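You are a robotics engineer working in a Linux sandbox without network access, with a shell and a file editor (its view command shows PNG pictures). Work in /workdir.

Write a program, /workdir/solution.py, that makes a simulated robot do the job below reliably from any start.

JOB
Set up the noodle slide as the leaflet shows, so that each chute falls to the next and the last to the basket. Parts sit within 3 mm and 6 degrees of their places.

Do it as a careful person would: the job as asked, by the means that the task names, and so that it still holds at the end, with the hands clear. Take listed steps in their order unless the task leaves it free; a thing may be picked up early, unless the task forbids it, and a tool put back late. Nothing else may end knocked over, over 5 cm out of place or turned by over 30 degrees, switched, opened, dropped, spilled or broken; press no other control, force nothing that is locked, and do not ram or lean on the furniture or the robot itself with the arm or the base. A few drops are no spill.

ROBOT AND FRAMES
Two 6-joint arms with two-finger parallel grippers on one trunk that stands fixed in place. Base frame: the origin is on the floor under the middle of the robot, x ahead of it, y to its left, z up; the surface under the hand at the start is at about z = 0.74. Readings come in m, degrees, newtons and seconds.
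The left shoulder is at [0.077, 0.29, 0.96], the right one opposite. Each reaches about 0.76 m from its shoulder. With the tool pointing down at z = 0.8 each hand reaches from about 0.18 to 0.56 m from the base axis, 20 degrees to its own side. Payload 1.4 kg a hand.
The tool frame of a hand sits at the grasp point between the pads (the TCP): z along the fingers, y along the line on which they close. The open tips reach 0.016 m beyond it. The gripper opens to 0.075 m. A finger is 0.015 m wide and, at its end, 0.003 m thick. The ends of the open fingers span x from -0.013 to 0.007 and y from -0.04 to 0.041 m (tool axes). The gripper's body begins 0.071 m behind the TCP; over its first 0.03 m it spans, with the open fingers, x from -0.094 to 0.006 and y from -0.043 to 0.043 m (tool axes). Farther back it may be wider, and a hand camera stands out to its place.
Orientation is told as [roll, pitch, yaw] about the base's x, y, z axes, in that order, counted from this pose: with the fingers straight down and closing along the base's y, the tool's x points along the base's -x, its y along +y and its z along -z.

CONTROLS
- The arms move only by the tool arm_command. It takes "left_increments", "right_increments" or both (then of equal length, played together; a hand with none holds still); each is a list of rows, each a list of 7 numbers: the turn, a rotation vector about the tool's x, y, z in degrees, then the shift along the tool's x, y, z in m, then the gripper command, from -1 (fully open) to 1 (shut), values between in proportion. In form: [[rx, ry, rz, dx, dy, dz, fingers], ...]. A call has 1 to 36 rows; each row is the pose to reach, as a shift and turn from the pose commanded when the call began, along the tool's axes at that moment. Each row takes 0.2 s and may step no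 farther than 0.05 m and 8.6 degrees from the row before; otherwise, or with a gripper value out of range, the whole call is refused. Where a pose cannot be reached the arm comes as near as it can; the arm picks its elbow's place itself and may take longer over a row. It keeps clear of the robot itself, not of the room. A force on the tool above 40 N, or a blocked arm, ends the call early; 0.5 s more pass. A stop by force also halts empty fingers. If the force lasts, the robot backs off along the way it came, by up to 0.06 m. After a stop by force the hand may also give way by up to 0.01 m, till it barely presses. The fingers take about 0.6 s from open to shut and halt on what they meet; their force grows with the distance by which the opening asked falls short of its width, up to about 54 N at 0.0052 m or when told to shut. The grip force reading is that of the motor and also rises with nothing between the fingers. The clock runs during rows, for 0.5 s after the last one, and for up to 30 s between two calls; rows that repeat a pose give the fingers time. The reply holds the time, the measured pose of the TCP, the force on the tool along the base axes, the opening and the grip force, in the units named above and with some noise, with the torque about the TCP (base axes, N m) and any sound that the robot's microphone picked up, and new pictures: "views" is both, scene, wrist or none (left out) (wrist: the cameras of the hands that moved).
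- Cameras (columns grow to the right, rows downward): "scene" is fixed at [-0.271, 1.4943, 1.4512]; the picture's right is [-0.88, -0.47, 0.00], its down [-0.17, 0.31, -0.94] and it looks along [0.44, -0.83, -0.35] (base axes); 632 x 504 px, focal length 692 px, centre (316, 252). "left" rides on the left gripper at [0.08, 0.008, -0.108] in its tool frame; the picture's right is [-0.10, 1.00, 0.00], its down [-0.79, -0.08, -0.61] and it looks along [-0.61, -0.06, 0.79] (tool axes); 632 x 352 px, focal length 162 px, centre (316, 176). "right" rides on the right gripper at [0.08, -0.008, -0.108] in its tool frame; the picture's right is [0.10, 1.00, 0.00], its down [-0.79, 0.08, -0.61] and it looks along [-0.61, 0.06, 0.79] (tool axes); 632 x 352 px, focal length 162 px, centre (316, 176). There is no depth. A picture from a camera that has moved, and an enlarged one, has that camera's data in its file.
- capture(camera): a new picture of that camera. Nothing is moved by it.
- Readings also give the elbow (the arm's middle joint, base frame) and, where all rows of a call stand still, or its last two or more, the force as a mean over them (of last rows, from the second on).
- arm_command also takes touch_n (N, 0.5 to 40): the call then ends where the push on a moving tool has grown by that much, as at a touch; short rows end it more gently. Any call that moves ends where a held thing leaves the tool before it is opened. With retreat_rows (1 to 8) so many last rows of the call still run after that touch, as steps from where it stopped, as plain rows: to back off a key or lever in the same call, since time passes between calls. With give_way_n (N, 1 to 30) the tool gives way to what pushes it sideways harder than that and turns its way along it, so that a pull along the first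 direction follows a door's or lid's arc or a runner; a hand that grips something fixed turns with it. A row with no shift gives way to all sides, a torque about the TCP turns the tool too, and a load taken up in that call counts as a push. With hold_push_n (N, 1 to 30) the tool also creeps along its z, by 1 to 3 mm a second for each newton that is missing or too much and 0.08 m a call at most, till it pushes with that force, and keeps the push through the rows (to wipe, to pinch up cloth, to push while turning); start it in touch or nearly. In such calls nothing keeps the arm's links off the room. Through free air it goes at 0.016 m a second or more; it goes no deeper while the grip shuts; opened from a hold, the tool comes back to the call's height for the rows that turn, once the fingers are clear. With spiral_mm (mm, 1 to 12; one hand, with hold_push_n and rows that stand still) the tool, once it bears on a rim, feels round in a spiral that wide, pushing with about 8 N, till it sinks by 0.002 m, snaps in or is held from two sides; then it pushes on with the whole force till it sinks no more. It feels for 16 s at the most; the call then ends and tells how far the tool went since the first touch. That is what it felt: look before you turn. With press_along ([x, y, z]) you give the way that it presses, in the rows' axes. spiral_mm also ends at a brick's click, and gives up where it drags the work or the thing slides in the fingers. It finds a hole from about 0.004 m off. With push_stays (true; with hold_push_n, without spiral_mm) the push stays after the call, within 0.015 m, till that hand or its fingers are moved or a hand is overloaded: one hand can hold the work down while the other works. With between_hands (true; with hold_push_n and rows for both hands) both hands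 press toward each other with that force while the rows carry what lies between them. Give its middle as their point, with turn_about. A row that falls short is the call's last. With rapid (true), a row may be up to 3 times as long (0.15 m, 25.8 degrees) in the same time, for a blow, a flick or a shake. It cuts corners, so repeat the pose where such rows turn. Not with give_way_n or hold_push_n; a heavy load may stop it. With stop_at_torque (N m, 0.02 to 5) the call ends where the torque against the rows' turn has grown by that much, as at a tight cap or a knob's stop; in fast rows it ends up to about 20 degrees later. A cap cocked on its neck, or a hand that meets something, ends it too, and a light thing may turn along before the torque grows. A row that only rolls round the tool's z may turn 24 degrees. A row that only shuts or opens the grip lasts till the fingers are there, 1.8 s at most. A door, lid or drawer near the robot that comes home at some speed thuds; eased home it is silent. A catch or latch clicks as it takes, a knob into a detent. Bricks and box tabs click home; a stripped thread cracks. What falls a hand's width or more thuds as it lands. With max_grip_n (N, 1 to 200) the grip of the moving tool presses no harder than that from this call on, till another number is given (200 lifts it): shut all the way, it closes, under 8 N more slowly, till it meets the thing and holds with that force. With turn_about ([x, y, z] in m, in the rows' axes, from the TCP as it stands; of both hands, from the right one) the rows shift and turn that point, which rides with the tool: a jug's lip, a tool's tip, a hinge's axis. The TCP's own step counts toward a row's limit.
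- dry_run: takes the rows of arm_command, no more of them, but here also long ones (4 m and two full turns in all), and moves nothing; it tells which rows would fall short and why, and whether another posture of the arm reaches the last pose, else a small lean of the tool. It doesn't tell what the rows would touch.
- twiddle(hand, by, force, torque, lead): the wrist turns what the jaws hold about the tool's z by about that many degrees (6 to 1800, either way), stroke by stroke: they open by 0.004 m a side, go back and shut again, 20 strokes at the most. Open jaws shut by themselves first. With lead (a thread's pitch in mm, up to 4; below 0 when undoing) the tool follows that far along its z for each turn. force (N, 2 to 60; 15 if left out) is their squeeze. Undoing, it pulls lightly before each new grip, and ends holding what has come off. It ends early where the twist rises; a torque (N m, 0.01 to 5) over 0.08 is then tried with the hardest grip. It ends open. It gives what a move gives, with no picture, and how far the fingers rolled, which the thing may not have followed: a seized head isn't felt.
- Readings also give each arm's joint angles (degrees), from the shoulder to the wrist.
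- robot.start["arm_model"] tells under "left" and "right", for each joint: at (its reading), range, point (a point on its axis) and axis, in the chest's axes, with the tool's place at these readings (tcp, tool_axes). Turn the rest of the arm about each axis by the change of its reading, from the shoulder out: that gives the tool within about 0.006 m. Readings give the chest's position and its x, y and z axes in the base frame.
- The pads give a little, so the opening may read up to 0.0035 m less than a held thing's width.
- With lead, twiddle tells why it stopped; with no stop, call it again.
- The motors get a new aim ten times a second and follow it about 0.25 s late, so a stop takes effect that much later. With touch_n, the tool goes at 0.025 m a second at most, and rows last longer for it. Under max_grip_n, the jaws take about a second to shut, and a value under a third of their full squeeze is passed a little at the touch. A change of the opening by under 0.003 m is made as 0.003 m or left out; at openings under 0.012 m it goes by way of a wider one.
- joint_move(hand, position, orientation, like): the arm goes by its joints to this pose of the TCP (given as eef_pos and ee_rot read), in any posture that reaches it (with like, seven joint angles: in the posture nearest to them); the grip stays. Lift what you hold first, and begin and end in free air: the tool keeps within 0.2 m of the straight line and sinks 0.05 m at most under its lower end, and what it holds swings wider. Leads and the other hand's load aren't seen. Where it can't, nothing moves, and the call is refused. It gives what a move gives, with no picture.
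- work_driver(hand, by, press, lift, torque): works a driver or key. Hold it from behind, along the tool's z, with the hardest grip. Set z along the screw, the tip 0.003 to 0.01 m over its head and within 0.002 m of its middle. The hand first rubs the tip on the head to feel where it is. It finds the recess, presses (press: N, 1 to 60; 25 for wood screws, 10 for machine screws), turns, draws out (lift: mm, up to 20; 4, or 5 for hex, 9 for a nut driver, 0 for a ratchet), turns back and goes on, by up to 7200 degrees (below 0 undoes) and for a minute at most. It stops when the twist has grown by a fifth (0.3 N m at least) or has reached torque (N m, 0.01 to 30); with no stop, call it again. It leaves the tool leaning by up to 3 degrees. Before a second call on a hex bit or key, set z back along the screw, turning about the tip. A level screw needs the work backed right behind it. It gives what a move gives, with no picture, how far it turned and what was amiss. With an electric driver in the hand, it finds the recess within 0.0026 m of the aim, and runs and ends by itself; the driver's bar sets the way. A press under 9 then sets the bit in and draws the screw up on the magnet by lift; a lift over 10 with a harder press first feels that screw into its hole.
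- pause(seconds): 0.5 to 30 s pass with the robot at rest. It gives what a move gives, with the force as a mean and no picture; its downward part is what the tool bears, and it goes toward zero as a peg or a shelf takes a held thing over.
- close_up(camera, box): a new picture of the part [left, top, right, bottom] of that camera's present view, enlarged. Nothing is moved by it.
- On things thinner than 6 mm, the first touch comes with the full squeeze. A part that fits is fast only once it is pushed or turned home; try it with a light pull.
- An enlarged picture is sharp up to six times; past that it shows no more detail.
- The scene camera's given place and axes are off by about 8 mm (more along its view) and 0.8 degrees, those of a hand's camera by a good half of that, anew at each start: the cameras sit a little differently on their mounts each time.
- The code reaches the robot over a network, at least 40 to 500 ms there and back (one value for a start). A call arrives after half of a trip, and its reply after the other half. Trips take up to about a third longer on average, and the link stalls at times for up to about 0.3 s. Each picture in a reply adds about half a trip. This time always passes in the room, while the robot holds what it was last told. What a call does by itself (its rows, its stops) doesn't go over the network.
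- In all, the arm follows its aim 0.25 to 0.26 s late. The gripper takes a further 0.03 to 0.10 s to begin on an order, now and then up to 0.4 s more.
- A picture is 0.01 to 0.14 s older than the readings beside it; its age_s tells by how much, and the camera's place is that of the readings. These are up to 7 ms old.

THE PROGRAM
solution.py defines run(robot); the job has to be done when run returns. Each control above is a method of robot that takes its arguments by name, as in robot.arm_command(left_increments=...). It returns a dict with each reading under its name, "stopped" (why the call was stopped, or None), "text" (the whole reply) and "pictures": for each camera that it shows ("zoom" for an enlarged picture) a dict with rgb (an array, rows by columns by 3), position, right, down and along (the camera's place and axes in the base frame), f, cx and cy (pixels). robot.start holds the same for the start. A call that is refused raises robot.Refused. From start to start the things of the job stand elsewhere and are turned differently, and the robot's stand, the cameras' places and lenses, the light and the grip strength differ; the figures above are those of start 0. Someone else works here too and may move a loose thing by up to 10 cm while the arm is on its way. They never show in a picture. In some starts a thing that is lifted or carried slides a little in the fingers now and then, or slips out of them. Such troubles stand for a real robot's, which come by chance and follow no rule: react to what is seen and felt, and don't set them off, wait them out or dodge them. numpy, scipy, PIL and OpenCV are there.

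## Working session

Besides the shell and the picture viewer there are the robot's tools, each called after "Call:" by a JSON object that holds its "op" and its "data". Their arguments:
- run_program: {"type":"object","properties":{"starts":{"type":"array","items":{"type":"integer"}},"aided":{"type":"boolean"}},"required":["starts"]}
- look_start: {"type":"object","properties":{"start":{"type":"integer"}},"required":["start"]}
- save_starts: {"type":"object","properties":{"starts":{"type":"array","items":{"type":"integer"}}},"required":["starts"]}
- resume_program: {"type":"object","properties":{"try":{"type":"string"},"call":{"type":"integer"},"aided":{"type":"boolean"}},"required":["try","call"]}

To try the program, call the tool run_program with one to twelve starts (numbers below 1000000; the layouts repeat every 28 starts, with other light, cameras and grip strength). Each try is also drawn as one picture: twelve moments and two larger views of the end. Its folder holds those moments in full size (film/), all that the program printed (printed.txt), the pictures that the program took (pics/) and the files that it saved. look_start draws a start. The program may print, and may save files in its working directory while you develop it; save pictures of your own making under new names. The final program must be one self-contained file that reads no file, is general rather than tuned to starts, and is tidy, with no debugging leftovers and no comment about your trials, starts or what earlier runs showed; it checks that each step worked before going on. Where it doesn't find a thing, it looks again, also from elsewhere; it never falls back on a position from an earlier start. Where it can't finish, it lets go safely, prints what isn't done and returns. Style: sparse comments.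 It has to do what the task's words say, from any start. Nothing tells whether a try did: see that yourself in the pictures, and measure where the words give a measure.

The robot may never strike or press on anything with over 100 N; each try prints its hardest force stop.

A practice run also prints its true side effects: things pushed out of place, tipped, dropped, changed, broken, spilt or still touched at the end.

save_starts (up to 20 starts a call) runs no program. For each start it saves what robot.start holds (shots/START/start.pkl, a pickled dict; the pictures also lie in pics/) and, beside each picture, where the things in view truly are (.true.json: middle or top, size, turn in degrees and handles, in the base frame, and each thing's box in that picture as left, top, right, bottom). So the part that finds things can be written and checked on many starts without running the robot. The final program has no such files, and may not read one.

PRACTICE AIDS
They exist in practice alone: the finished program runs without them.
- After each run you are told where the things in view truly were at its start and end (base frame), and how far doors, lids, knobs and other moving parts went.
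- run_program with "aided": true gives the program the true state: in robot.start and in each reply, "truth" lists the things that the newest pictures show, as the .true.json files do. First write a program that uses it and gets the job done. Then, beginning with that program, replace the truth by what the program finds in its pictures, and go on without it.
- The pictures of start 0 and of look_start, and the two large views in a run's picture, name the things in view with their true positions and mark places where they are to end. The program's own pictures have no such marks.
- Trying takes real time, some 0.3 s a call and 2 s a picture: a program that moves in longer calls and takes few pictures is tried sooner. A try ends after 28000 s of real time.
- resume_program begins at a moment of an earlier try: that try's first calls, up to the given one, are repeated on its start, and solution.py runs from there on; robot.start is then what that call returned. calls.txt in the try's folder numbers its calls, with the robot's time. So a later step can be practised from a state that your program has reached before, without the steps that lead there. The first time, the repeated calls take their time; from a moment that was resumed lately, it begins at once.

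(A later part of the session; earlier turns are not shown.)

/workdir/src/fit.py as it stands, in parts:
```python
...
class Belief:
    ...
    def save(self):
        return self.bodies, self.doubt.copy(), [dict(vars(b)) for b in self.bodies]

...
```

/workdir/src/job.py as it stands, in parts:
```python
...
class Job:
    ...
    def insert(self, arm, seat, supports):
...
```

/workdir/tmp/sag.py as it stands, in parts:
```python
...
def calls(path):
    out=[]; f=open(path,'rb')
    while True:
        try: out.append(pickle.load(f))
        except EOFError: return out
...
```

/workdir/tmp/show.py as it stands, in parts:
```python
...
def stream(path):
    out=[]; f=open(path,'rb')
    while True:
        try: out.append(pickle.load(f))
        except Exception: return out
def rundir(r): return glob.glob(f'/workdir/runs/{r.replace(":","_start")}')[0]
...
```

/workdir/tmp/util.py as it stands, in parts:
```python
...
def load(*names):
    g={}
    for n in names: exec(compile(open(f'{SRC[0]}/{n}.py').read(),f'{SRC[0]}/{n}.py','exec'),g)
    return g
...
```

Call:
{"op": "run_program", "data": {"starts": [0,1,4,5,6,7,10,13], "aided": true}}

```text
start 0: the program ran to its end; ended at 1730 s after 713 calls; force stops 0; side effects: none; picture: runs/021_start0/film.png
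truly, at the start (base frame, m): noodle slide base middle [0.499, 0.03, 0.757], turned -91.0 degrees; post piece middle [0.439, -0.18, 0.776], turned -90.0 degrees; bamboo chute middle [0.458, 0.307, 0.77], turned -92.0 degrees; post piece middle [0.577, -0.424, 0.776], turned -47.0 degrees; post piece middle [0.439, -0.24, 0.776], turned -90.0 degrees; bamboo chute middle [0.532, 0.304, 0.77], turned -92.0 degrees; post piece middle [0.503, -0.171, 0.776], turned 114.0 degrees; post piece middle [0.439, -0.3, 0.776], turned -90.0 degrees; post piece middle [0.514, -0.267, 0.776], turned -131.0 degrees; bamboo chute middle [0.689, 0.356, 0.765], turned -10.0 degrees; dipping cup middle [0.445, -0.37, 0.77], turned -90.0 degrees; dipping cup middle [0.507, -0.432, 0.77], turned -90.0 degrees; noodle basket middle [0.554, 0.471, 0.764], turned -92.0 degrees; spring onion dish middle [0.469, 0.474, 0.757], turned -92.0 degrees; water pump middle [0.583, -0.19, 0.77], turned -90.0 degrees; riser pipe middle [0.592, -0.375, 0.848], turned -90.0 degrees
truly, at the end (base frame, m): noodle slide base middle [0.5, 0.03, 0.757], turned -91.0 degrees; post piece middle [0.527, 0.124, 0.793], turned -91.0 degrees; bamboo chute middle [0.527, 0.124, 0.887], turned 179.0 degrees; post piece middle [0.585, 0.028, 0.893], turned -2.0 degrees; post piece middle [0.43, 0.067, 0.793], turned -1.0 degrees; bamboo chute middle [0.43, 0.067, 0.837], turned -91.0 degrees; post piece middle [0.585, 0.028, 0.843], turned 88.0 degrees; post piece middle [0.584, 0.028, 0.793], turned -92.0 degrees; post piece middle [0.527, 0.124, 0.843], turned 179.0 degrees; bamboo chute middle [0.585, 0.027, 0.937], turned 88.0 degrees; dipping cup middle [0.506, -0.011, 0.779], turned -72.0 degrees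; dipping cup middle [0.505, -0.082, 0.779], turned -45.0 degrees; noodle basket middle [0.427, -0.058, 0.765], turned 89.0 degrees; spring onion dish middle [0.507, 0.057, 0.766], turned -155.0 degrees; water pump middle [0.582, -0.092, 0.771], turned -91.0 degrees; riser pipe middle [0.582, -0.088, 0.886], turned 0.0 degrees

start 1: the program ran to its end; ended at 1577 s after 696 calls; force stops 0; side effects: none; picture: runs/021_start1/film.png
truly, at the start (base frame, m): noodle slide base middle [0.484, 0.135, 0.757], turned 169.0 degrees; post piece middle [0.439, -0.08, 0.776], turned -90.0 degrees; bamboo chute middle [0.457, 0.403, 0.77], turned -91.0 degrees; post piece middle [0.584, -0.351, 0.776], turned -109.0 degrees; post piece middle [0.439, -0.14, 0.776], turned -90.0 degrees; bamboo chute middle [0.531, 0.402, 0.77], turned -91.0 degrees; post piece middle [0.493, -0.067, 0.776], turned -65.0 degrees; post piece middle [0.439, -0.2, 0.776], turned -90.0 degrees; post piece middle [0.515, -0.238, 0.776], turned -122.0 degrees; bamboo chute middle [0.605, 0.401, 0.77], turned -91.0 degrees; dipping cup middle [0.445, -0.27, 0.77], turned -90.0 degrees; dipping cup middle [0.507, -0.332, 0.77], turned -90.0 degrees; noodle basket middle [0.548, 0.57, 0.764], turned -91.0 degrees; spring onion dish middle [0.463, 0.571, 0.757], turned -91.0 degrees; water pump middle [0.583, -0.09, 0.77], turned -90.0 degrees; riser pipe middle [0.592, -0.275, 0.848], turned -90.0 degrees
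truly, at the end (base frame, m): noodle slide base middle [0.484, 0.135, 0.757], turned 169.0 degrees; post piece middle [0.532, 0.196, 0.793], turned -12.0 degrees; bamboo chute middle [0.573, 0.091, 0.887], turned 77.0 degrees; post piece middle [0.467, 0.052, 0.893], turned -102.0 degrees; post piece middle [0.573, 0.092, 0.793], turned -11.0 degrees; bamboo chute middle [0.533, 0.196, 0.837], turned 168.0 degrees; post piece middle [0.573, 0.092, 0.843], turned -12.0 degrees; post piece middle [0.468, 0.052, 0.793], turned -101.0 degrees; post piece middle [0.468, 0.052, 0.843], turned -11.0 degrees; bamboo chute middle [0.467, 0.051, 0.937], turned -12.0 degrees; dipping cup middle [0.373, 0.15, 0.779], turned -98.0 degrees; dipping cup middle [0.442, 0.136, 0.779], turned -45.0 degrees; noodle basket middle [0.411, 0.221, 0.765], turned 168.0 degrees; spring onion dish middle [0.509, 0.122, 0.766], turned -114.0 degrees; water pump middle [0.351, 0.076, 0.771], turned -11.0 degrees; riser pipe middle [0.353, 0.075, 0.886], turned -11.0 degrees

start 4: the program ran to its end; ended at 1781 s after 713 calls; force stops 0; side effects: none; picture: runs/021_start4/film.png
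truly, at the start (base frame, m): noodle slide base middle [0.5, 0.029, 0.757], turned -94.0 degrees; post piece middle [0.439, -0.18, 0.776], turned -90.0 degrees; bamboo chute middle [0.443, 0.306, 0.77], turned -90.0 degrees; post piece middle [0.528, -0.175, 0.776], turned -114.0 degrees; post piece middle [0.439, -0.24, 0.776], turned -90.0 degrees; bamboo chute middle [0.517, 0.306, 0.77], turned -90.0 degrees; post piece middle [0.495, -0.278, 0.776], turned 93.0 degrees; post piece middle [0.439, -0.3, 0.776], turned -90.0 degrees; post piece middle [0.648, -0.336, 0.771], turned 5.0 degrees; bamboo chute middle [0.649, 0.41, 0.765], turned -45.0 degrees; dipping cup middle [0.445, -0.37, 0.77], turned -90.0 degrees; dipping cup middle [0.533, -0.365, 0.77], turned 169.0 degrees; noodle basket middle [0.532, 0.473, 0.764], turned -90.0 degrees; spring onion dish middle [0.447, 0.473, 0.757], turned -90.0 degrees; water pump middle [0.559, -0.256, 0.77], turned 78.0 degrees; riser pipe middle [0.592, -0.375, 0.848], turned -90.0 degrees
truly, at the end (base frame, m): noodle slide base middle [0.5, 0.029, 0.757], turned -94.0 degrees; post piece middle [0.531, 0.122, 0.793], turned -94.0 degrees; bamboo chute middle [0.532, 0.121, 0.887], turned 176.0 degrees; post piece middle [0.585, 0.023, 0.793], turned 176.0 degrees; post piece middle [0.531, 0.122, 0.843], turned -94.0 degrees; bamboo chute middle [0.432, 0.068, 0.837], turned -93.0 degrees; post piece middle [0.585, 0.024, 0.843], turned 86.0 degrees; post piece middle [0.432, 0.068, 0.793], turned -4.0 degrees; post piece middle [0.585, 0.024, 0.893], turned 86.0 degrees; bamboo chute middle [0.584, 0.023, 0.937], turned 86.0 degrees; dipping cup middle [0.504, -0.014, 0.779], turned -53.0 degrees; dipping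 cup middle [0.502, -0.084, 0.779], turned -5.0 degrees; noodle basket middle [0.423, -0.058, 0.765], turned 86.0 degrees; spring onion dish middle [0.509, 0.055, 0.766], turned -154.0 degrees; water pump middle [0.577, -0.097, 0.771], turned 86.0 degrees; riser pipe middle [0.578, -0.092, 0.886], turned -4.0 degrees

start 5: the program ran to its end; ended at 1895 s after 867 calls; force stops 0; side effects: none; picture: runs/021_start5/film.png
truly, at the start (base frame, m): noodle slide base middle [0.494, 0.039, 0.757], turned -90.0 degrees; post piece middle [0.439, -0.18, 0.776], turned -90.0 degrees; bamboo chute middle [0.443, 0.306, 0.77], turned -90.0 degrees; post piece middle [0.529, -0.19, 0.776], turned -177.0 degrees; post piece middle [0.439, -0.24, 0.776], turned -90.0 degrees; bamboo chute middle [0.517, 0.306, 0.77], turned -90.0 degrees; post piece middle [0.493, -0.246, 0.776], turned -169.0 degrees; post piece middle [0.439, -0.3, 0.776], turned -90.0 degrees; post piece middle [0.503, -0.3, 0.776], turned -90.0 degrees; bamboo chute middle [0.596, 0.378, 0.77], turned 92.0 degrees; dipping cup middle [0.445, -0.37, 0.77], turned -90.0 degrees; dipping cup middle [0.507, -0.432, 0.77], turned -90.0 degrees; noodle basket middle [0.532, 0.473, 0.764], turned -90.0 degrees; spring onion dish middle [0.447, 0.473, 0.757], turned -90.0 degrees; water pump middle [0.594, -0.208, 0.77], turned -76.0 degrees; riser pipe middle [0.592, -0.375, 0.848], turned -90.0 degrees
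truly, at the end (base frame, m): noodle slide base middle [0.494, 0.039, 0.757], turned -90.0 degrees; post piece middle [0.519, 0.135, 0.793], turned -90.0 degrees; bamboo chute middle [0.424, 0.075, 0.837], turned -89.0 degrees; post piece middle [0.58, 0.04, 0.893], turned -180.0 degrees; post piece middle [0.424, 0.074, 0.793], turned -90.0 degrees; bamboo chute middle [0.52, 0.134, 0.887], turned 179.0 degrees; post piece middle [0.58, 0.04, 0.843], turned -180.0 degrees; post piece middle [0.579, 0.04, 0.793], turned -90.0 degrees; post piece middle [0.519, 0.134, 0.843], turned -91.0 degrees; bamboo chute middle [0.58, 0.04, 0.937], turned 91.0 degrees; dipping cup middle [0.503, -0.002, 0.779], turned -75.0 degrees; dipping cup middle [0.503, -0.071, 0.779], turned -56.0 degrees; noodle basket middle [0.425, -0.051, 0.765], turned 90.0 degrees; spring onion dish middle [0.501, 0.067, 0.766], turned -31.0 degrees; water pump middle [0.579, -0.08, 0.771], turned -91.0 degrees; riser pipe middle [0.581, -0.075, 0.886], turned -1.0 degrees

start 6: the program ran to its end; ended at 2366 s after 1047 calls; force stops 0; side effects: none; picture: runs/021_start6/film.png
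truly, at the start (base frame, m): noodle slide base middle [0.491, -0.07, 0.757], turned -91.0 degrees; post piece middle [0.389, -0.28, 0.776], turned -90.0 degrees; bamboo chute middle [0.39, 0.203, 0.77], turned -88.0 degrees; post piece middle [0.466, -0.34, 0.776], turned 26.0 degrees; post piece middle [0.389, -0.34, 0.776], turned -90.0 degrees; bamboo chute middle [0.464, 0.205, 0.77], turned -88.0 degrees; post piece middle [0.455, -0.448, 0.776], turned -77.0 degrees; post piece middle [0.389, -0.4, 0.776], turned -90.0 degrees; post piece middle [0.537, -0.399, 0.776], turned 115.0 degrees; bamboo chute middle [0.649, 0.291, 0.766], turned -159.0 degrees; dipping cup middle [0.395, -0.47, 0.77], turned -90.0 degrees; dipping cup middle [0.457, -0.532, 0.77], turned -90.0 degrees; noodle basket middle [0.474, 0.373, 0.764], turned -88.0 degrees; spring onion dish middle [0.389, 0.37, 0.757], turned -88.0 degrees; water pump middle [0.548, -0.331, 0.77], turned -155.0 degrees; riser pipe middle [0.542, -0.475, 0.848], turned -90.0 degrees
truly, at the end (base frame, m): noodle slide base middle [0.491, -0.07, 0.757], turned -91.0 degrees; post piece middle [0.518, 0.024, 0.793], turned -1.0 degrees; bamboo chute middle [0.422, -0.034, 0.837], turned -91.0 degrees; post piece middle [0.422, -0.034, 0.793], turned -1.0 degrees; post piece middle [0.576, -0.072, 0.793], turned -91.0 degrees; bamboo chute middle [0.577, -0.072, 0.937], turned 89.0 degrees; post piece middle [0.577, -0.072, 0.843], turned -91.0 degrees; post piece middle [0.518, 0.024, 0.843], turned -92.0 degrees; post piece middle [0.577, -0.072, 0.893], turned 179.0 degrees; bamboo chute middle [0.519, 0.024, 0.887], turned 178.0 degrees; dipping cup middle [0.498, -0.113, 0.779], turned -73.0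 degrees; dipping cup middle [0.496, -0.182, 0.779], turned 78.0 degrees; noodle basket middle [0.421, -0.16, 0.765], turned 89.0 degrees; spring onion dish middle [0.499, -0.043, 0.766], turned -151.0 degrees; water pump middle [0.574, -0.193, 0.771], turned -91.0 degrees; riser pipe middle [0.574, -0.192, 0.886], turned -1.0 degrees
Not in place: spout

start 7: the program ran to its end; ended at 2059 s after 878 calls; force stops 0; side effects: none; picture: runs/021_start7/film.png
truly, at the start (base frame, m): noodle slide base middle [0.433, -0.079, 0.757], turned 176.0 degrees; post piece middle [0.384, -0.272, 0.776], turned -92.0 degrees; bamboo chute middle [0.393, 0.206, 0.77], turned -90.0 degrees; post piece middle [0.597, -0.262, 0.771], turned 77.0 degrees; post piece middle [0.382, -0.332, 0.776], turned -92.0 degrees; bamboo chute middle [0.467, 0.206, 0.77], turned -90.0 degrees; post piece middle [0.446, -0.334, 0.776], turned -92.0 degrees; post piece middle [0.38, -0.392, 0.776], turned -92.0 degrees; post piece middle [0.476, -0.454, 0.776], turned 16.0 degrees; bamboo chute middle [0.651, 0.288, 0.765], turned 72.0 degrees; dipping cup middle [0.384, -0.462, 0.77], turned -92.0 degrees; dipping cup middle [0.475, -0.522, 0.77], turned -20.0 degrees; noodle basket middle [0.482, 0.373, 0.764], turned -90.0 degrees; spring onion dish middle [0.397, 0.373, 0.757], turned -90.0 degrees; water pump middle [0.528, -0.287, 0.77], turned -92.0 degrees; riser pipe middle [0.531, -0.472, 0.848], turned -92.0 degrees
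truly, at the end (base frame, m): noodle slide base middle [0.434, -0.079, 0.757], turned 176.0 degrees; post piece middle [0.526, -0.111, 0.793], turned -94.0 degrees; bamboo chute middle [0.475, -0.012, 0.837], turned 176.0 degrees; post piece middle [0.474, -0.012, 0.793], turned 86.0 degrees; post piece middle [0.527, -0.111, 0.843], turned -4.0 degrees; bamboo chute middle [0.427, -0.164, 0.937], turned -2.0 degrees; post piece middle [0.427, -0.164, 0.793], turned -94.0 degrees; post piece middle [0.427, -0.164, 0.843], turned -94.0 degrees; post piece middle [0.427, -0.164, 0.893], turned 87.0 degrees; bamboo chute middle [0.527, -0.112, 0.887], turned 86.0 degrees; dipping cup middle [0.39, -0.083, 0.779], turned -54.0 degrees; dipping cup middle [0.321, -0.078, 0.779], turned 115.0 degrees; noodle basket middle [0.349, -0.002, 0.765], turned 176.0 degrees; spring onion dish middle [0.461, -0.089, 0.766], turned -142.0 degrees; water pump middle [0.308, -0.154, 0.771], turned -4.0 degrees; riser pipe middle [0.313, -0.155, 0.886], turned -94.0 degrees

start 10: the program ran to its end; ended at 1978 s after 878 calls; force stops 0; side effects: none; picture: runs/021_start10/film.png
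truly, at the start (base frame, m): noodle slide base middle [0.528, 0.023, 0.757], turned -90.0 degrees; post piece middle [0.439, -0.18, 0.776], turned -90.0 degrees; bamboo chute middle [0.43, 0.303, 0.77], turned -94.0 degrees; post piece middle [0.52, -0.227, 0.776], turned -145.0 degrees; post piece middle [0.439, -0.24, 0.776], turned -90.0 degrees; bamboo chute middle [0.504, 0.299, 0.77], turned -94.0 degrees; post piece middle [0.648, -0.193, 0.771], turned 11.0 degrees; post piece middle [0.439, -0.3, 0.776], turned -90.0 degrees; post piece middle [0.544, -0.282, 0.776], turned -157.0 degrees; bamboo chute middle [0.655, 0.344, 0.766], turned -143.0 degrees; dipping cup middle [0.445, -0.37, 0.77], turned -90.0 degrees; dipping cup middle [0.507, -0.432, 0.77], turned -90.0 degrees; noodle basket middle [0.529, 0.465, 0.764], turned -94.0 degrees; spring onion dish middle [0.444, 0.47, 0.757], turned -94.0 degrees; water pump middle [0.583, -0.19, 0.77], turned -90.0 degrees; riser pipe middle [0.592, -0.375, 0.848], turned -90.0 degrees
truly, at the end (base frame, m): noodle slide base middle [0.528, 0.023, 0.757], turned -90.0 degrees; post piece middle [0.458, 0.057, 0.793], turned -90.0 degrees; bamboo chute middle [0.554, 0.117, 0.887], turned 180.0 degrees; post piece middle [0.613, 0.023, 0.843], turned -91.0 degrees; post piece middle [0.613, 0.023, 0.793], turned -90.0 degrees; bamboo chute middle [0.458, 0.058, 0.837], turned -90.0 degrees; post piece middle [0.613, 0.023, 0.893], turned -1.0 degrees; post piece middle [0.553, 0.118, 0.793], turned -90.0 degrees; post piece middle [0.553, 0.118, 0.843], turned 180.0 degrees; bamboo chute middle [0.613, 0.022, 0.937], turned 89.0 degrees; dipping cup middle [0.536, -0.019, 0.779], turned -56.0 degrees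; dipping cup middle [0.536, -0.09, 0.779], turned -49.0 degrees; noodle basket middle [0.46, -0.068, 0.765], turned 91.0 degrees; spring onion dish middle [0.537, 0.05, 0.766], turned -144.0 degrees; water pump middle [0.613, -0.097, 0.771], turned -90.0 degrees; riser pipe middle [0.613, -0.098, 0.886], turned -1.0 degrees
Not in place: spout

start 13: the program ran to its end; ended at 1796 s after 709 calls; force stops 0; side effects: none; picture: runs/021_start13/film.png
truly, at the start (base frame, m): noodle slide base middle [0.505, -0.014, 0.757], turned -90.0 degrees; post piece middle [0.439, -0.23, 0.776], turned -90.0 degrees; bamboo chute middle [0.443, 0.256, 0.77], turned -90.0 degrees; post piece middle [0.582, -0.487, 0.776], turned -49.0 degrees; post piece middle [0.439, -0.29, 0.776], turned -90.0 degrees; bamboo chute middle [0.517, 0.256, 0.77], turned -90.0 degrees; post piece middle [0.491, -0.36, 0.776], turned 37.0 degrees; post piece middle [0.439, -0.35, 0.776], turned -90.0 degrees; post piece middle [0.542, -0.384, 0.776], turned 142.0 degrees; bamboo chute middle [0.684, 0.348, 0.758], turned -58.0 degrees; dipping cup middle [0.445, -0.42, 0.77], turned -90.0 degrees; dipping cup middle [0.507, -0.482, 0.77], turned -90.0 degrees; noodle basket middle [0.532, 0.423, 0.764], turned -90.0 degrees; spring onion dish middle [0.447, 0.423, 0.757], turned -90.0 degrees; water pump middle [0.523, -0.232, 0.77], turned 13.0 degrees; riser pipe middle [0.592, -0.425, 0.848], turned -90.0 degrees
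truly, at the end (base frame, m): noodle slide base middle [0.505, -0.014, 0.757], turned -90.0 degrees; post piece middle [0.53, 0.082, 0.793], turned 1.0 degrees; bamboo chute middle [0.435, 0.022, 0.837], turned -89.0 degrees; post piece middle [0.591, -0.012, 0.893], turned 1.0 degrees; post piece middle [0.591, -0.013, 0.793], turned -89.0 degrees; bamboo chute middle [0.53, 0.081, 0.887], turned -180.0 degrees; post piece middle [0.53, 0.082, 0.843], turned 91.0 degrees; post piece middle [0.435, 0.021, 0.793], turned -90.0 degrees; post piece middle [0.591, -0.013, 0.843], turned -179.0 degrees; bamboo chute middle [0.591, -0.013, 0.937], turned 92.0 degrees; dipping cup middle [0.513, -0.055, 0.779], turned -58.0 degrees; dipping cup middle [0.514, -0.125, 0.779], turned -64.0 degrees; noodle basket middle [0.436, -0.104, 0.765], turned 90.0 degrees; spring onion dish middle [0.513, 0.014, 0.766], turned -147.0 degrees; water pump middle [0.592, -0.133, 0.771], turned 90.0 degrees; riser pipe middle [0.593, -0.128, 0.886], turned 0.0 degrees
```

```bash
cd /workdir && ./sm 021; ls runs/021_start0/film | tr '\n' ' '; ls runs/021_start0
```

```text
== 0 [713 p227 1205s] 514 no clear way;514 no clear way;514 no clear way;
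== 1 [696 p241 1043s] 108 dish has been moved;
== 10 [877 p321 1435s] 597 spout is not seen clearly;631 spout is not seen clearly;684 spout is not seen clearly;718 spout is not seen clearly;770 spout is not seen clearly;804 spout is not seen clearly;838 spout is not seen clearly;872 spout is not seen clearly;
== 13 [709 p253 1318s] 547 spout has been moved;636 place of the spout is not where it was;661 spout is not seated;
== 4 [713 p226 1146s] 
== 5 [867 p320 1330s] 546 spout is not seen clearly;580 spout is not seen clearly;614 spout is not seen clearly;666 spout is not seen clearly;700 spout is not seen clearly;819 spout is not seated;
== 6 [1046 p330 1502s] 678 riser does not go in;719 riser is not seated;802 spout is not seated;903 spout is not seated;951 place of the spout is not where it was;977 spout is not seated;1007 no spout within reach;1041 spout is not seen clearly;
== 7 [878 p286 1237s] 127 pump is not seated;206 pump is not seated;830 spout is not seated;
00_0s.png 01_59s.png 02_100s.png 03_187s.png 04_267s.png 05_416s.png 06_580s.png 07_857s.png 08_1002s.png 09_1241s.png 10_1452s.png 11_1730s.png calls.pkl
calls.txt
film
film.png
log.txt
pics
printed.txt
snaps.pkl
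solution.py
```

View /workdir/runs/021_start0/film.png

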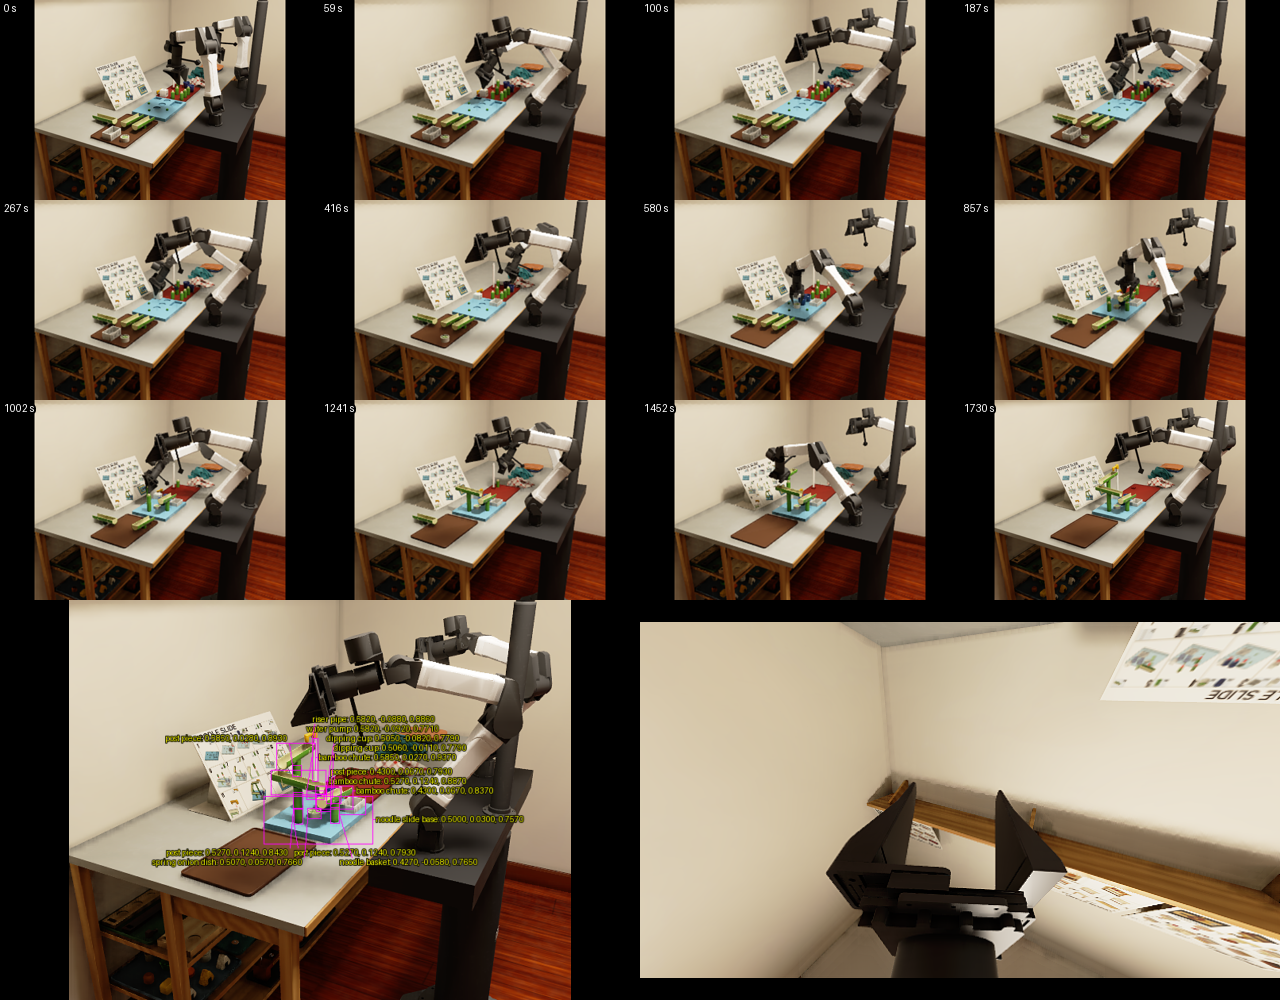

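```bash
cd /workdir/tmp && cat > tr.py <<'EOF'
from show import *
def things_of(T): return [t for v in (T.values() if isinstance(T,dict) else [T]) for t in (v['things'] if isinstance(v,dict) else v)]
if __name__=='__main__':
  for r in sys.argv[1:]:
    d=rundir(r); last=None; out=[]; pump=None
    for i,(n,kw,rep) in enumerate(stream(d+'/calls.pkl')):
        if not rep.get('truth'): continue
        ts=things_of(rep['truth'])
        for t in ts:
            if t['name']=='water pump': pump=t
        for t in ts:
            if t['name']=='riser pipe' and pump:
                v=tuple(np.round(1000*(np.array(t['centre'])-pump['centre'])).astype(int).tolist())+(t['tilt'],)
                if v!=last and abs(v[0])<15 and abs(v[1])<15 and v[2]<120: out.append('%d:%d,%d,%d t%d'%(i,*v))
                last=v; break
    print(r,*out,sep=' | ')
EOF
python tr.py 021:0 021:1 021:4 021:5 021:6 021:7 021:13 | cut -c1-700; cd ..; N=60 ./lg 021:1 600 700 'put|PICK|seated|stock|meas|press|BLOCK' | head -24
```

```text
021:0 | 659:0,1,117 t0 | 660:0,1,115 t0 | 687:1,1,115 t0 | 692:0,4,115 t2
021:1 | 626:-1,0,117 t0 | 627:0,0,115 t0 | 674:0,-1,115 t1 | 675:2,-1,115 t1
021:4 | 614:0,0,118 t0 | 615:0,0,115 t0 | 688:-1,0,115 t0 | 692:1,5,115 t3
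021:5 | 538:1,-1,116 t0 | 539:0,0,115 t0 | 775:1,0,115 t1 | 776:2,1,115 t1 | 777:0,0,115 t0 | 787:1,0,115 t0 | 788:2,0,115 t1 | 789:3,1,115 t2 | 790:0,0,115 t0 | 803:2,0,115 t1 | 804:0,0,115 t0 | 811:1,0,115 t0 | 812:0,-1,115 t0 | 813:1,-1,115 t0 | 814:0,-1,115 t0 | 815:0,-1,115 t1 | 816:2,5,115 t3
021:6 | 714:-4,-2,118 t3 | 715:-3,-2,115 t3 | 716:0,0,115 t0 | 771:1,1,115 t1 | 772:0,0,115 t0 | 775:1,1,115 t1 | 776:2,1,115 t1 | 777:0,0,115 t0 | 798:-1,0,115 t0 | 799:1,5,115 t3 | 840:0,0,115 t0 | 852:1,0,115 t0 | 853:0,0,115 t0 | 854:0,1,115 t1 | 855:0,0,115 t0 | 870:1,1,115 t1 | 871:0,0,115 t0 | 884:0,1,115 t0 | 885:0,2,115 t1 | 886:0,0,115 t0 | 900:0,5,115 t3 | 940:-1,6,115 t3 | 974:0,1,115 t0
021:7 | 794:0,0,119 t0 | 795:0,0,115 t0 | 796:1,1,115 t0 | 797:0,0,115 t0 | 824:0,1,115 t0 | 825:0,0,115 t0 | 826:1,1,115 t1 | 827:5,-1,115 t3
021:13 | 605:-2,-3,118 t2 | 606:0,0,115 t0 | 632:1,0,115 t1 | 633:2,0,115 t1 | 634:2,1,115 t1 | 637:0,0,115 t0 | 654:0,1,115 t0 | 655:0,1,115 t1 | 656:-1,1,115 t1 | 658:1,5,115 t3
611 measured 0.94/331 0.84/128 0.96/234 [0.3 0.2 0.2 0.1 0.2 1.6] ERR(-0 -1 0 y1 t1/1)
611 pressed [0.9 0.3 11.8 -0.7 -0.3 -1.7]
611 BLOCKED [0.04 0.18]
616 measured 0.95/323 0.98/122 0.96/243 [0.3 0.2 0.2 0.1 0.2 1.6] ERR(-0 0 2 y0 t1/1)
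630 stock riser 0.97 372
630 seated? riser [0.1 0.2 0.5 -0.3 -0.3 0.1] 0.97 369 ERR(-1 -0 2 y0 t0/0)
632 PICK 15 spout right 7.33 (555 -151 750 y174 t1) lean 23.38 21.0 (290 -77 740 y-90 t0)
639 put spout (290 -77 740 y-90 t0) 0.29
652 PICK 15 spout left 0.06 (289 -74 748 y-91 t1) lean 31.25 21.0 False
659 put spout slot 0.16
663 measured 0.61/347 0.89/485 0.98/53 0.99/334 [0.2 0.1 0.1 0.3 0.1 0.8] 
667 measured 0.58/374 0.86/271 0.00/1 0.97/67 [0.1 0.1 0.1 0.3 0.1 0.6] 
678 stock spout 0.71 433
678 seated? spout [0.6 -0.4 0. 0.8 3.4 -0.5] 0.73 435 
696 seated? pump [-0.7 -1.1 -0.8 -0.1 0.2 0.3] 0.95 130 ERR(-0 -1 0 y0 t0/0)
696 seated? basket [-1.2 -0.6 -0.1 -0. 0.1 -0.2] 0.94 349 ERR(-1 0 1 y1 t0/0)
696 seated? cup [-0.2 -0.8 -0.5 0.3 -0.6 -1.7] 0.91 309 ERR(-0 1 -0 y2 t1/0)
696 seated? cup [0.9 0.1 -0.2 0.7 -1.3 0.5] 0.89 266 ERR(-1 -1 0 y-3 t1/0)
696 seated? dish [0.7 -0.1 -0. 0.3 0.1 -0.2] 0.95 217 ERR(0 1 0 y-2 t0/0)
696 seated? post [-0.4 -0.2 0.4 -0.1 -0.3 -0.6] 0.94 110 ERR(0 1 0 y0 t0/0)
696 seated? post [-0.4 -0.3 0.6 0.1 -0.3 -0.2] 0.94 154 ERR(0 1 1 y-0 t0/0)
696 seated? post [-0.4 -0.3 0.5 0.2 0. 2.4] 0.86 229 ERR(0 -0 1 y2 t0/0)
696 seated? lowest chute [-0.2 0.6 -0.6 0.6 0.2 -0.3] 0.78 621 ERR(0 1 0 y0 t1/0)
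696 seated? post [-0. -0. -0.2 -0. 0. -0.6] 0.87 155 ERR(0 1 0 y0 t0/0)
```

```bash
cd /workdir && python - <<'EOF'
import json,glob
d=json.load(open('shots/0/pics/000_scene.true.json')); print(d.keys()); print([ (k,v) for k,v in d.items() if k!='things']); print([t for t in d['things'] if 'riser' in t['name'] or 'pump' in t['name']])
print(json.load(open('start0/pics/000_scene.json')).keys())
EOF
ls start0 start0/pics; tail -5 runs/021_start0/calls.txt; python - <<'EOF'
from PIL import Image
im=Image.open('/workdir/runs/021_start0/film.png').crop((230,700,480,870)).resize((1250,850),Image.LANCZOS); im.save('/workdir/tmp/a.png')
EOF
```

```text
dict_keys(['time_s', 'things'])
[('time_s', 0.0)]
[{'name': 'water pump', 'centre': [0.583, -0.19, 0.77], 'size': [0.04, 0.05, 0.05], 'yaw': -90.0, 'tilt': 0, 'foot_top_z': [0.745, 0.795], 'box': [315, 223, 337, 246]}, {'name': 'riser pipe', 'centre': [0.592, -0.375, 0.848], 'size': [0.015, 0.015, 0.205], 'yaw': -90.0, 'tilt': 0, 'foot_top_z': [0.745, 0.95], 'box': [348, 172, 353, 220]}]
dict_keys(['position', 'right', 'down', 'along', 'f', 'cx', 'cy', 'age_s'])
start0:
pics

start0/pics:
000_left.json
000_left.png
000_right.json
000_right.png
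000_scene.json
000_scene.png
709 1720.8 s close_up
710 1724.5 s arm_command
711 1724.8 s close_up
712 1729.2 s arm_command
713 1729.6 s close_up
```

View /workdir/tmp/a.png

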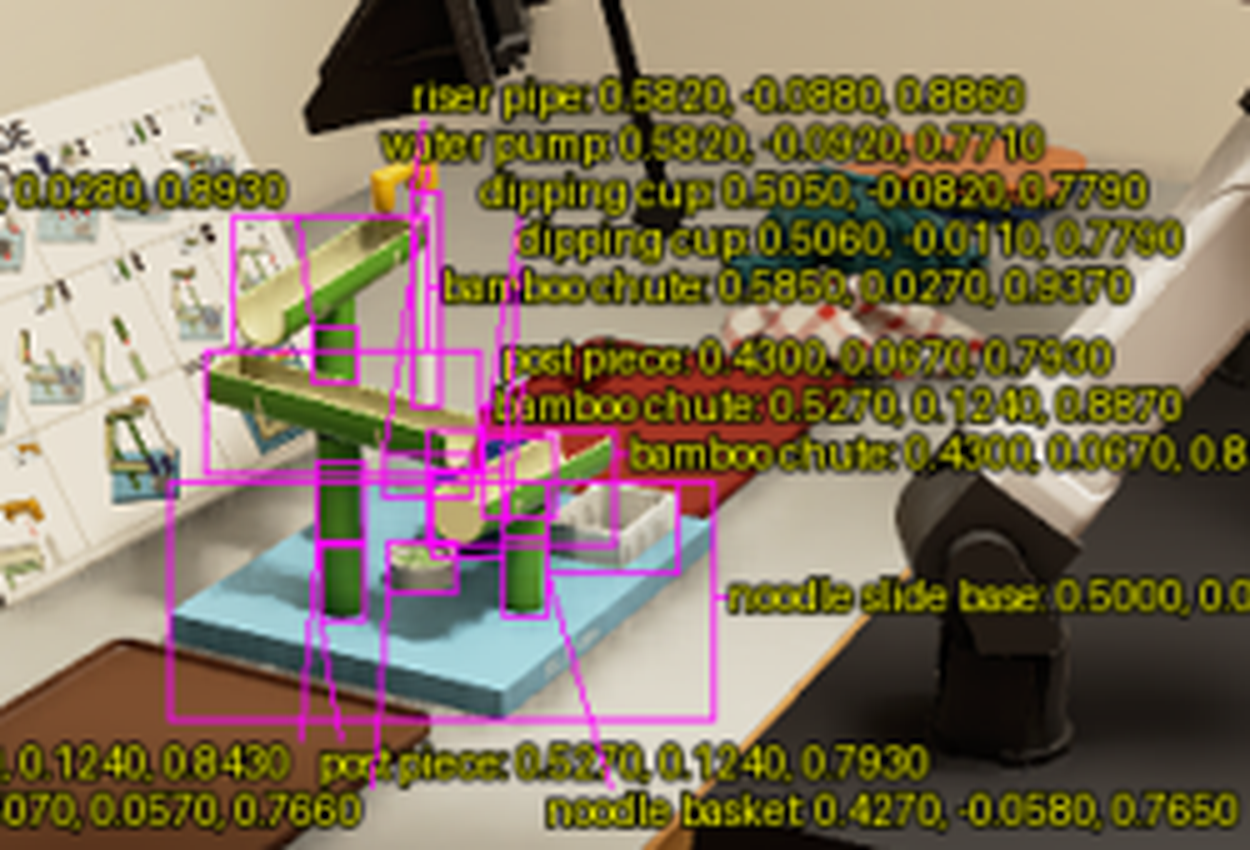

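```bash
cd /workdir && N=40 ./lg 021:4 655 697 | cut -c1-120; python - <<'EOF'
import sys; sys.path.insert(0,'/workdir/tmp')
from show import *
c=stream('/workdir/runs/021_start4/calls.pkl')
for i in range(688,695):
    n,kw,r=c[i]; print(i,n,[(k,len(v) if isinstance(v,list) else v) for k,v in kw.items()],r.get('left_width'),r.get('right_width'),r.get('left_ee_rot'),r.get('right_ee_rot'))
EOF
```

```text
655 creep 6.0 [-0. -1.4 7. 0.2 -0.1 -0.3] [-0.7 -0.4 1.7]
656 creep 3.0 [-0.4 -1.4 2.4 0.2 -0. -0.3] [-0.2 -0.3 1.]
657 step -0.0 [-0.7 -0.9 0.6 0.2 -0. -0.3] [-1.2 0.5 3.9]
658 step -3.0 [-0.6 -0.2 -0.2 0.3 -0. -0.2] [-3.5 -1.6 12.1]
660 aim 15 spout right 1.6 (447 -200 745 y0 t0) lean 52.5 21.0 False
660 go right 1 0.02 (451 -205 880 y180 t180)
662 inspect 0.85 160 [1.4 0.9 4. -0.7 -0.3 -0.8] (448 -199 749 y-1 t1) 
662 PICK 15 spout right 1.6 (447 -199 750 y-1 t1) lean 53.02 21.0 False
662 go right 1 0.02 (399 -177 812 y-25 t128)
664 close 0.53 218 [-0.2 1.9 -1.9 0.3 0.3 0.4] (447 -197 748 y-0 t0) 
666 reach [1.1 0.1 1.2 0.3 -0.1 0.5] [-0.8 0.3 0.7 0.2 -0.1 -0.2]
667 width 20.4 21.0
668 gripped 0.5 [-2.6 0.3 -2.4 -0.2 -0.2 -0.7] [0.4 0.2 0.1 0.4 0.2 0.2]
669 put spout slot 0.63
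669 go right 3 0.01 (578 -108 1046 y62 t128)
673 in hand [0.75 0.71 0.69] 3 0.92 [1.2 -0.5 -1. -0.2 -0.9 -0.8]
673 measured 0.87/339 0.90/299 0.00/1 0.96/110 [0.2 0.1 0.1 0.3 0.2 0.9] 
674 rehearse 22.0 [-1.6 -1.5 16.6 -0.6 1. -0.6] False [7.6 0.9 2.]
675 rehearse 16.5 [-1.1 0.8 17.4 0.3 -0. 0.2] False [6.5 0.7 2.8]
676 rehearse 16.5 [0.1 1.2 16.9 0.3 -0.1 0.2] False [6.6 1. 1.9]
677 rehearse 16.5 [-0.2 0.8 17.3 0.3 -0. 0.2] False [7.5 1.6 1.5]
679 in hand [0.74 0.7 0.69] 3 0.89 [0.7 -0.3 -1.6 0.3 0.3 -0.1]
679 measured 0.88/289 0.84/260 0.00/1 0.95/20 [0.2 0.1 0.1 0.3 0.2 0.7] 
680 rehearse 16.5 [1.2 -0.8 17.1 -0.2 -0. 0.3] False [7.2 1.2 3.1]
681 rehearse 16.5 [0.8 -0. 16.8 -0.1 -0.3 0.4] False [6.8 0.8 2.7]
682 rehearse 16.5 [1.6 -1. 16.7 -0.1 -0.3 0.2] False [7.3 1.3 2.6]
683 rehearse 16.5 [0.4 0.9 15.6 -0. -0.3 0.4] False [7. 0.9 1.6]
684 rehearse 16.5 [0.9 -0.1 18. 0. -0.3 0.4] False [5.6 0.4 1.2]
685 rehearse 16.5 [0.5 0.2 15.7 0.1 -0.2 0.3] True [6.7 1.2 1.6]
686 creep 13.5 [0.7 -0.4 12.7 0.1 -0. 0.2] [5.4 0.8 1.7]
687 step 10.5 [0.9 0.1 9.6 0.1 -0.1 0.4] [7. 1. 2.9]
688 step 7.5 [-0.4 -0.1 6.6 0.1 -0.1 0.4] [6.7 1. 1.7]
689 step 4.5 [0.2 -0.1 3.9 0.1 -0.1 0.3] [6. 0.5 1.8]
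690 step 1.5 [-0.4 0.1 1.7 0.2 -0.2 0.4] [7.5 0.3 1.7]
691 step -1.5 [-0.5 -0.3 -1.5 0.1 -0.2 0.4] [6.7 0.4 2.3]
695 stock spout 0.81 351
695 seated? spout [-0.4 0.2 -0.8 -0. 4.2 -0.2] 0.91 356 
695 go left 1 0.02 (350 435 1173 y25 t105)
696 go right 1 0.02 (350 -435 1173 y-25 t105)
688 arm_command [('right_increments', 3)] 0.0586 0.0204 [2.7, -72.8, 22.3] [1.4, -53.0, 63.3]
689 arm_command [('right_increments', 3)] 0.0586 0.0204 [2.7, -72.8, 22.3] [1.3, -53.0, 63.3]
690 arm_command [('right_increments', 3)] 0.0586 0.0204 [2.7, -72.8, 22.3] [1.3, -53.1, 63.4]
691 arm_command [('right_increments', 3)] 0.0586 0.0204 [2.7, -72.8, 22.3] [1.2, -53.1, 63.4]
692 arm_command [('right_increments', 4), ('max_grip_n', 200)] 0.0586 0.0394 [2.7, -72.8, 22.3] [1.3, -53.1, 63.4]
693 arm_command [('right_increments', 11)] 0.0586 0.0394 [2.7, -72.8, 22.3] [0.8, -53.0, 63.3]
694 close_up [('camera', 'right'), ('box', 4)] None None None None
```

```bash
cd /workdir && cat > solution.py <<'EOF'
import numpy as np
from scipy.spatial.transform import Rotation
def run(robot):
    log=open('log.txt','w'); S={'r':robot.start,'open':0.0}
    def things(T): return [t for v in (T.values() if isinstance(T,dict) else [T]) for t in (v['things'] if isinstance(v,dict) else v)]
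    def lean():
        ts=things(robot.capture(camera='scene')['truth']); g={t['name']:t for t in ts}
        return np.round(1000*(np.array(g['riser pipe']['centre'])-g['water pump']['centre'])), g['riser pipe']['tilt']
    def move(d=(0,0,0),n=4):
        R=Rotation.from_euler('xyz',S['r']['right_ee_rot'],degrees=True).as_matrix()@np.diag([-1,1,-1.])
        S['r']=robot.arm_command(right_increments=[[0,0,0,*(R.T@np.array(d)).tolist(),1-2*S['open']/0.075]]*n)
    for target in (0,-1,-2,-3,1):
        for k in range(5):
            l,t=lean(); e=np.array([0,target,0])-l*[1,1,0]
            if np.abs(e).max()<0.5: break
            move(e*0.0018)
        print('held',target,lean(),S['r']['right_ft_force'],file=log,flush=True)
        for o in 0.0235,0.027,0.034:
            S['open']=o; move(); a=lean(); robot.pause(seconds=3); print('   open',o,S['r']['right_width'],a,lean(),file=log,flush=True)
        S['open']=0; move(n=6)
EOF
```

```text
(no output)
```

Call:
{"op": "resume_program", "data": {"try": "021_start4", "call": 691, "aided": true}}

```text
start 4: the program ran to its end; ended at 1894 s after 113 calls; force stops 0; side effects: none; picture: runs/022_start4/film.png
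truly, at the start (base frame, m): noodle slide base middle [0.5, 0.029, 0.757], turned -94.0 degrees; post piece middle [0.439, -0.18, 0.776], turned -90.0 degrees; bamboo chute middle [0.443, 0.306, 0.77], turned -90.0 degrees; post piece middle [0.528, -0.175, 0.776], turned -114.0 degrees; post piece middle [0.439, -0.24, 0.776], turned -90.0 degrees; bamboo chute middle [0.517, 0.306, 0.77], turned -90.0 degrees; post piece middle [0.495, -0.278, 0.776], turned 93.0 degrees; post piece middle [0.439, -0.3, 0.776], turned -90.0 degrees; post piece middle [0.648, -0.336, 0.771], turned 5.0 degrees; bamboo chute middle [0.649, 0.41, 0.765], turned -45.0 degrees; dipping cup middle [0.445, -0.37, 0.77], turned -90.0 degrees; dipping cup middle [0.533, -0.365, 0.77], turned 169.0 degrees; noodle basket middle [0.532, 0.473, 0.764], turned -90.0 degrees; spring onion dish middle [0.447, 0.473, 0.757], turned -90.0 degrees; water pump middle [0.559, -0.256, 0.77], turned 78.0 degrees; riser pipe middle [0.592, -0.375, 0.848], turned -90.0 degrees
truly, at the end (base frame, m): noodle slide base middle [0.5, 0.029, 0.757], turned -94.0 degrees; post piece middle [0.531, 0.122, 0.793], turned -94.0 degrees; bamboo chute middle [0.532, 0.121, 0.887], turned 176.0 degrees; post piece middle [0.585, 0.023, 0.793], turned 176.0 degrees; post piece middle [0.531, 0.122, 0.843], turned -94.0 degrees; bamboo chute middle [0.432, 0.068, 0.837], turned -93.0 degrees; post piece middle [0.585, 0.024, 0.843], turned 86.0 degrees; post piece middle [0.432, 0.068, 0.793], turned -4.0 degrees; post piece middle [0.585, 0.024, 0.893], turned 86.0 degrees; bamboo chute middle [0.584, 0.023, 0.937], turned 86.0 degrees; dipping cup middle [0.504, -0.014, 0.779], turned -53.0 degrees; dipping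 cup middle [0.502, -0.084, 0.779], turned -5.0 degrees; noodle basket middle [0.423, -0.058, 0.765], turned 86.0 degrees; spring onion dish middle [0.509, 0.055, 0.766], turned -154.0 degrees; water pump middle [0.577, -0.097, 0.771], turned 86.0 degrees; riser pipe middle [0.58, -0.092, 0.886], turned -4.0 degrees
```

```bash
cd /workdir && cat runs/022_start4/log.txt | sed 's/array//g'
```

```text
held 0 (([  0.,   0., 115.]), 0) [-6.1, -1.5, -1.6]
   open 0.0235 0.0234 (([  4.,   5., 115.]), 4) (([  4.,   5., 115.]), 4)
   open 0.027 0.0274 (([  4.,   5., 115.]), 4) (([  4.,   5., 115.]), 4)
   open 0.034 0.0344 (([  4.,   5., 115.]), 4) (([  4.,   5., 115.]), 4)
held -1 (([  3.,   5., 115.]), 4) [6.4, 0.9, 0.9]
   open 0.0235 0.023 (([  3.,   5., 115.]), 4) (([  3.,   5., 115.]), 4)
   open 0.027 0.027 (([  3.,   5., 115.]), 4) (([  3.,   5., 115.]), 4)
   open 0.034 0.034 (([  3.,   5., 115.]), 4) (([  3.,   5., 115.]), 4)
held -2 (([  3.,   5., 115.]), 4) [5.8, -0.9, 1.5]
   open 0.0235 0.023 (([  3.,   5., 115.]), 4) (([  3.,   5., 115.]), 4)
   open 0.027 0.027 (([  3.,   5., 115.]), 4) (([  3.,   5., 115.]), 4)
   open 0.034 0.034 (([  3.,   5., 115.]), 4) (([  3.,   5., 115.]), 4)
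held -3 (([  3.,   5., 115.]), 4) [-2.2, 1.0, -2.1]
   open 0.0235 0.023 (([  3.,   5., 115.]), 4) (([  3.,   5., 115.]), 4)
   open 0.027 0.027 (([  3.,   5., 115.]), 4) (([  3.,   5., 115.]), 4)
   open 0.034 0.034 (([  3.,   5., 115.]), 4) (([  3.,   5., 115.]), 4)
held 1 (([  3.,   5., 115.]), 4) [1.1, 0.2, -0.8]
   open 0.0235 0.023 (([  3.,   5., 115.]), 4) (([  3.,   5., 115.]), 4)
   open 0.027 0.027 (([  3.,   5., 115.]), 4) (([  3.,   5., 115.]), 4)
   open 0.034 0.034 (([  3.,   5., 115.]), 4) (([  3.,   5., 115.]), 4)
```

```bash
cd /workdir && cat > solution.py <<'EOF'
import numpy as np
from scipy.spatial.transform import Rotation
def run(robot):
    log=open('log.txt','w'); S={'open':0.0}
    def P(R=np.eye(3),p=(0,0,0)): T=np.eye(4); T[:3,:3]=R; T[:3,3]=p; return T
    H=P(Rotation.from_euler('xyz',robot.start['right_ee_rot'],degrees=True).as_matrix()@np.diag([-1,1,-1.]),robot.start['right_eef_pos']); S['T']=H
    def things(T): return [t for v in (T.values() if isinstance(T,dict) else [T]) for t in (v['things'] if isinstance(v,dict) else v)]
    def lean():
        g={t['name']:t for t in things(S['r']['truth'])}
        return np.round(1000*(np.array(g['riser pipe']['centre'])-g['water pump']['centre'])).astype(int).tolist(), g['riser pipe']['tilt'], g['water pump']['centre'], g['water pump']['tilt']
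    def to(T,n=5,rest=3):
        D=np.linalg.inv(S['T'])@T; d=np.r_[np.degrees(Rotation.from_matrix(D[:3,:3]).as_rotvec()),D[:3,3]]; S['T']=T
        S['r']=robot.arm_command(right_increments=[[*(d*min(1,(k+1)/n)).tolist(),1-2*S['open']/0.075] for k in range(n+rest)])
    def tilted(T,ax,ay):
        c=T[:3,3]-(0,0,0.205); R=Rotation.from_rotvec(np.radians([-ay,ax,0])).as_matrix(); return P(R,c-R@c)@T
    def say(*a): print(*a,file=log,flush=True)
    to(H,1); say('begin',lean())
    for back,end in (4,0),(4,-0.5),(4,0.3),(3,0),(5,0),(4,-1),(4,0):
        to(tilted(H,0,-back),8); a=lean()
        to(tilted(H,0,end),8); b=lean()
        S['open']=0.0235; to(S['T'],1); c=lean(); S['open']=0.036; to(S['T'],1); d=lean(); robot.pause(seconds=30); to(S['T'],1); e=lean()
        say(back,end,'back',a,'held',b[:2],'open',c[:2],d[:2],'later',e)
        l=e[0]; to(tilted(H,l[0]*0.56,l[1]*0.56)); S['open']=0; to(S['T'],1,5); w=S['r']['right_width']; to(H); say('   regrip',w,lean())
EOF
```

```text
(no output)
```

Call:
{"op": "resume_program", "data": {"try": "021_start4", "call": 691, "aided": true}}

```text
start 4: the program ran to its end; ended at 2080 s after 64 calls; force stops 0; side effects: slide spout is still touched; picture: runs/023_start4/film.png
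truly, at the start (base frame, m): noodle slide base middle [0.5, 0.029, 0.757], turned -94.0 degrees; post piece middle [0.439, -0.18, 0.776], turned -90.0 degrees; bamboo chute middle [0.443, 0.306, 0.77], turned -90.0 degrees; post piece middle [0.528, -0.175, 0.776], turned -114.0 degrees; post piece middle [0.439, -0.24, 0.776], turned -90.0 degrees; bamboo chute middle [0.517, 0.306, 0.77], turned -90.0 degrees; post piece middle [0.495, -0.278, 0.776], turned 93.0 degrees; post piece middle [0.439, -0.3, 0.776], turned -90.0 degrees; post piece middle [0.648, -0.336, 0.771], turned 5.0 degrees; bamboo chute middle [0.649, 0.41, 0.765], turned -45.0 degrees; dipping cup middle [0.445, -0.37, 0.77], turned -90.0 degrees; dipping cup middle [0.533, -0.365, 0.77], turned 169.0 degrees; noodle basket middle [0.532, 0.473, 0.764], turned -90.0 degrees; spring onion dish middle [0.447, 0.473, 0.757], turned -90.0 degrees; water pump middle [0.559, -0.256, 0.77], turned 78.0 degrees; riser pipe middle [0.592, -0.375, 0.848], turned -90.0 degrees
truly, at the end (base frame, m): noodle slide base middle [0.5, 0.029, 0.757], turned -94.0 degrees; post piece middle [0.531, 0.122, 0.793], turned -94.0 degrees; bamboo chute middle [0.532, 0.121, 0.887], turned 176.0 degrees; post piece middle [0.585, 0.023, 0.793], turned 176.0 degrees; post piece middle [0.531, 0.122, 0.843], turned -94.0 degrees; bamboo chute middle [0.432, 0.068, 0.837], turned -93.0 degrees; post piece middle [0.585, 0.024, 0.843], turned 86.0 degrees; post piece middle [0.432, 0.068, 0.793], turned -4.0 degrees; post piece middle [0.585, 0.024, 0.893], turned 86.0 degrees; bamboo chute middle [0.584, 0.023, 0.937], turned 86.0 degrees; dipping cup middle [0.504, -0.014, 0.779], turned -53.0 degrees; dipping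 cup middle [0.502, -0.084, 0.779], turned -5.0 degrees; noodle basket middle [0.423, -0.058, 0.765], turned 86.0 degrees; spring onion dish middle [0.509, 0.055, 0.766], turned -154.0 degrees; water pump middle [0.577, -0.096, 0.771], turned 84.0 degrees; riser pipe middle [0.578, -0.095, 0.886], turned -9.0 degrees
```

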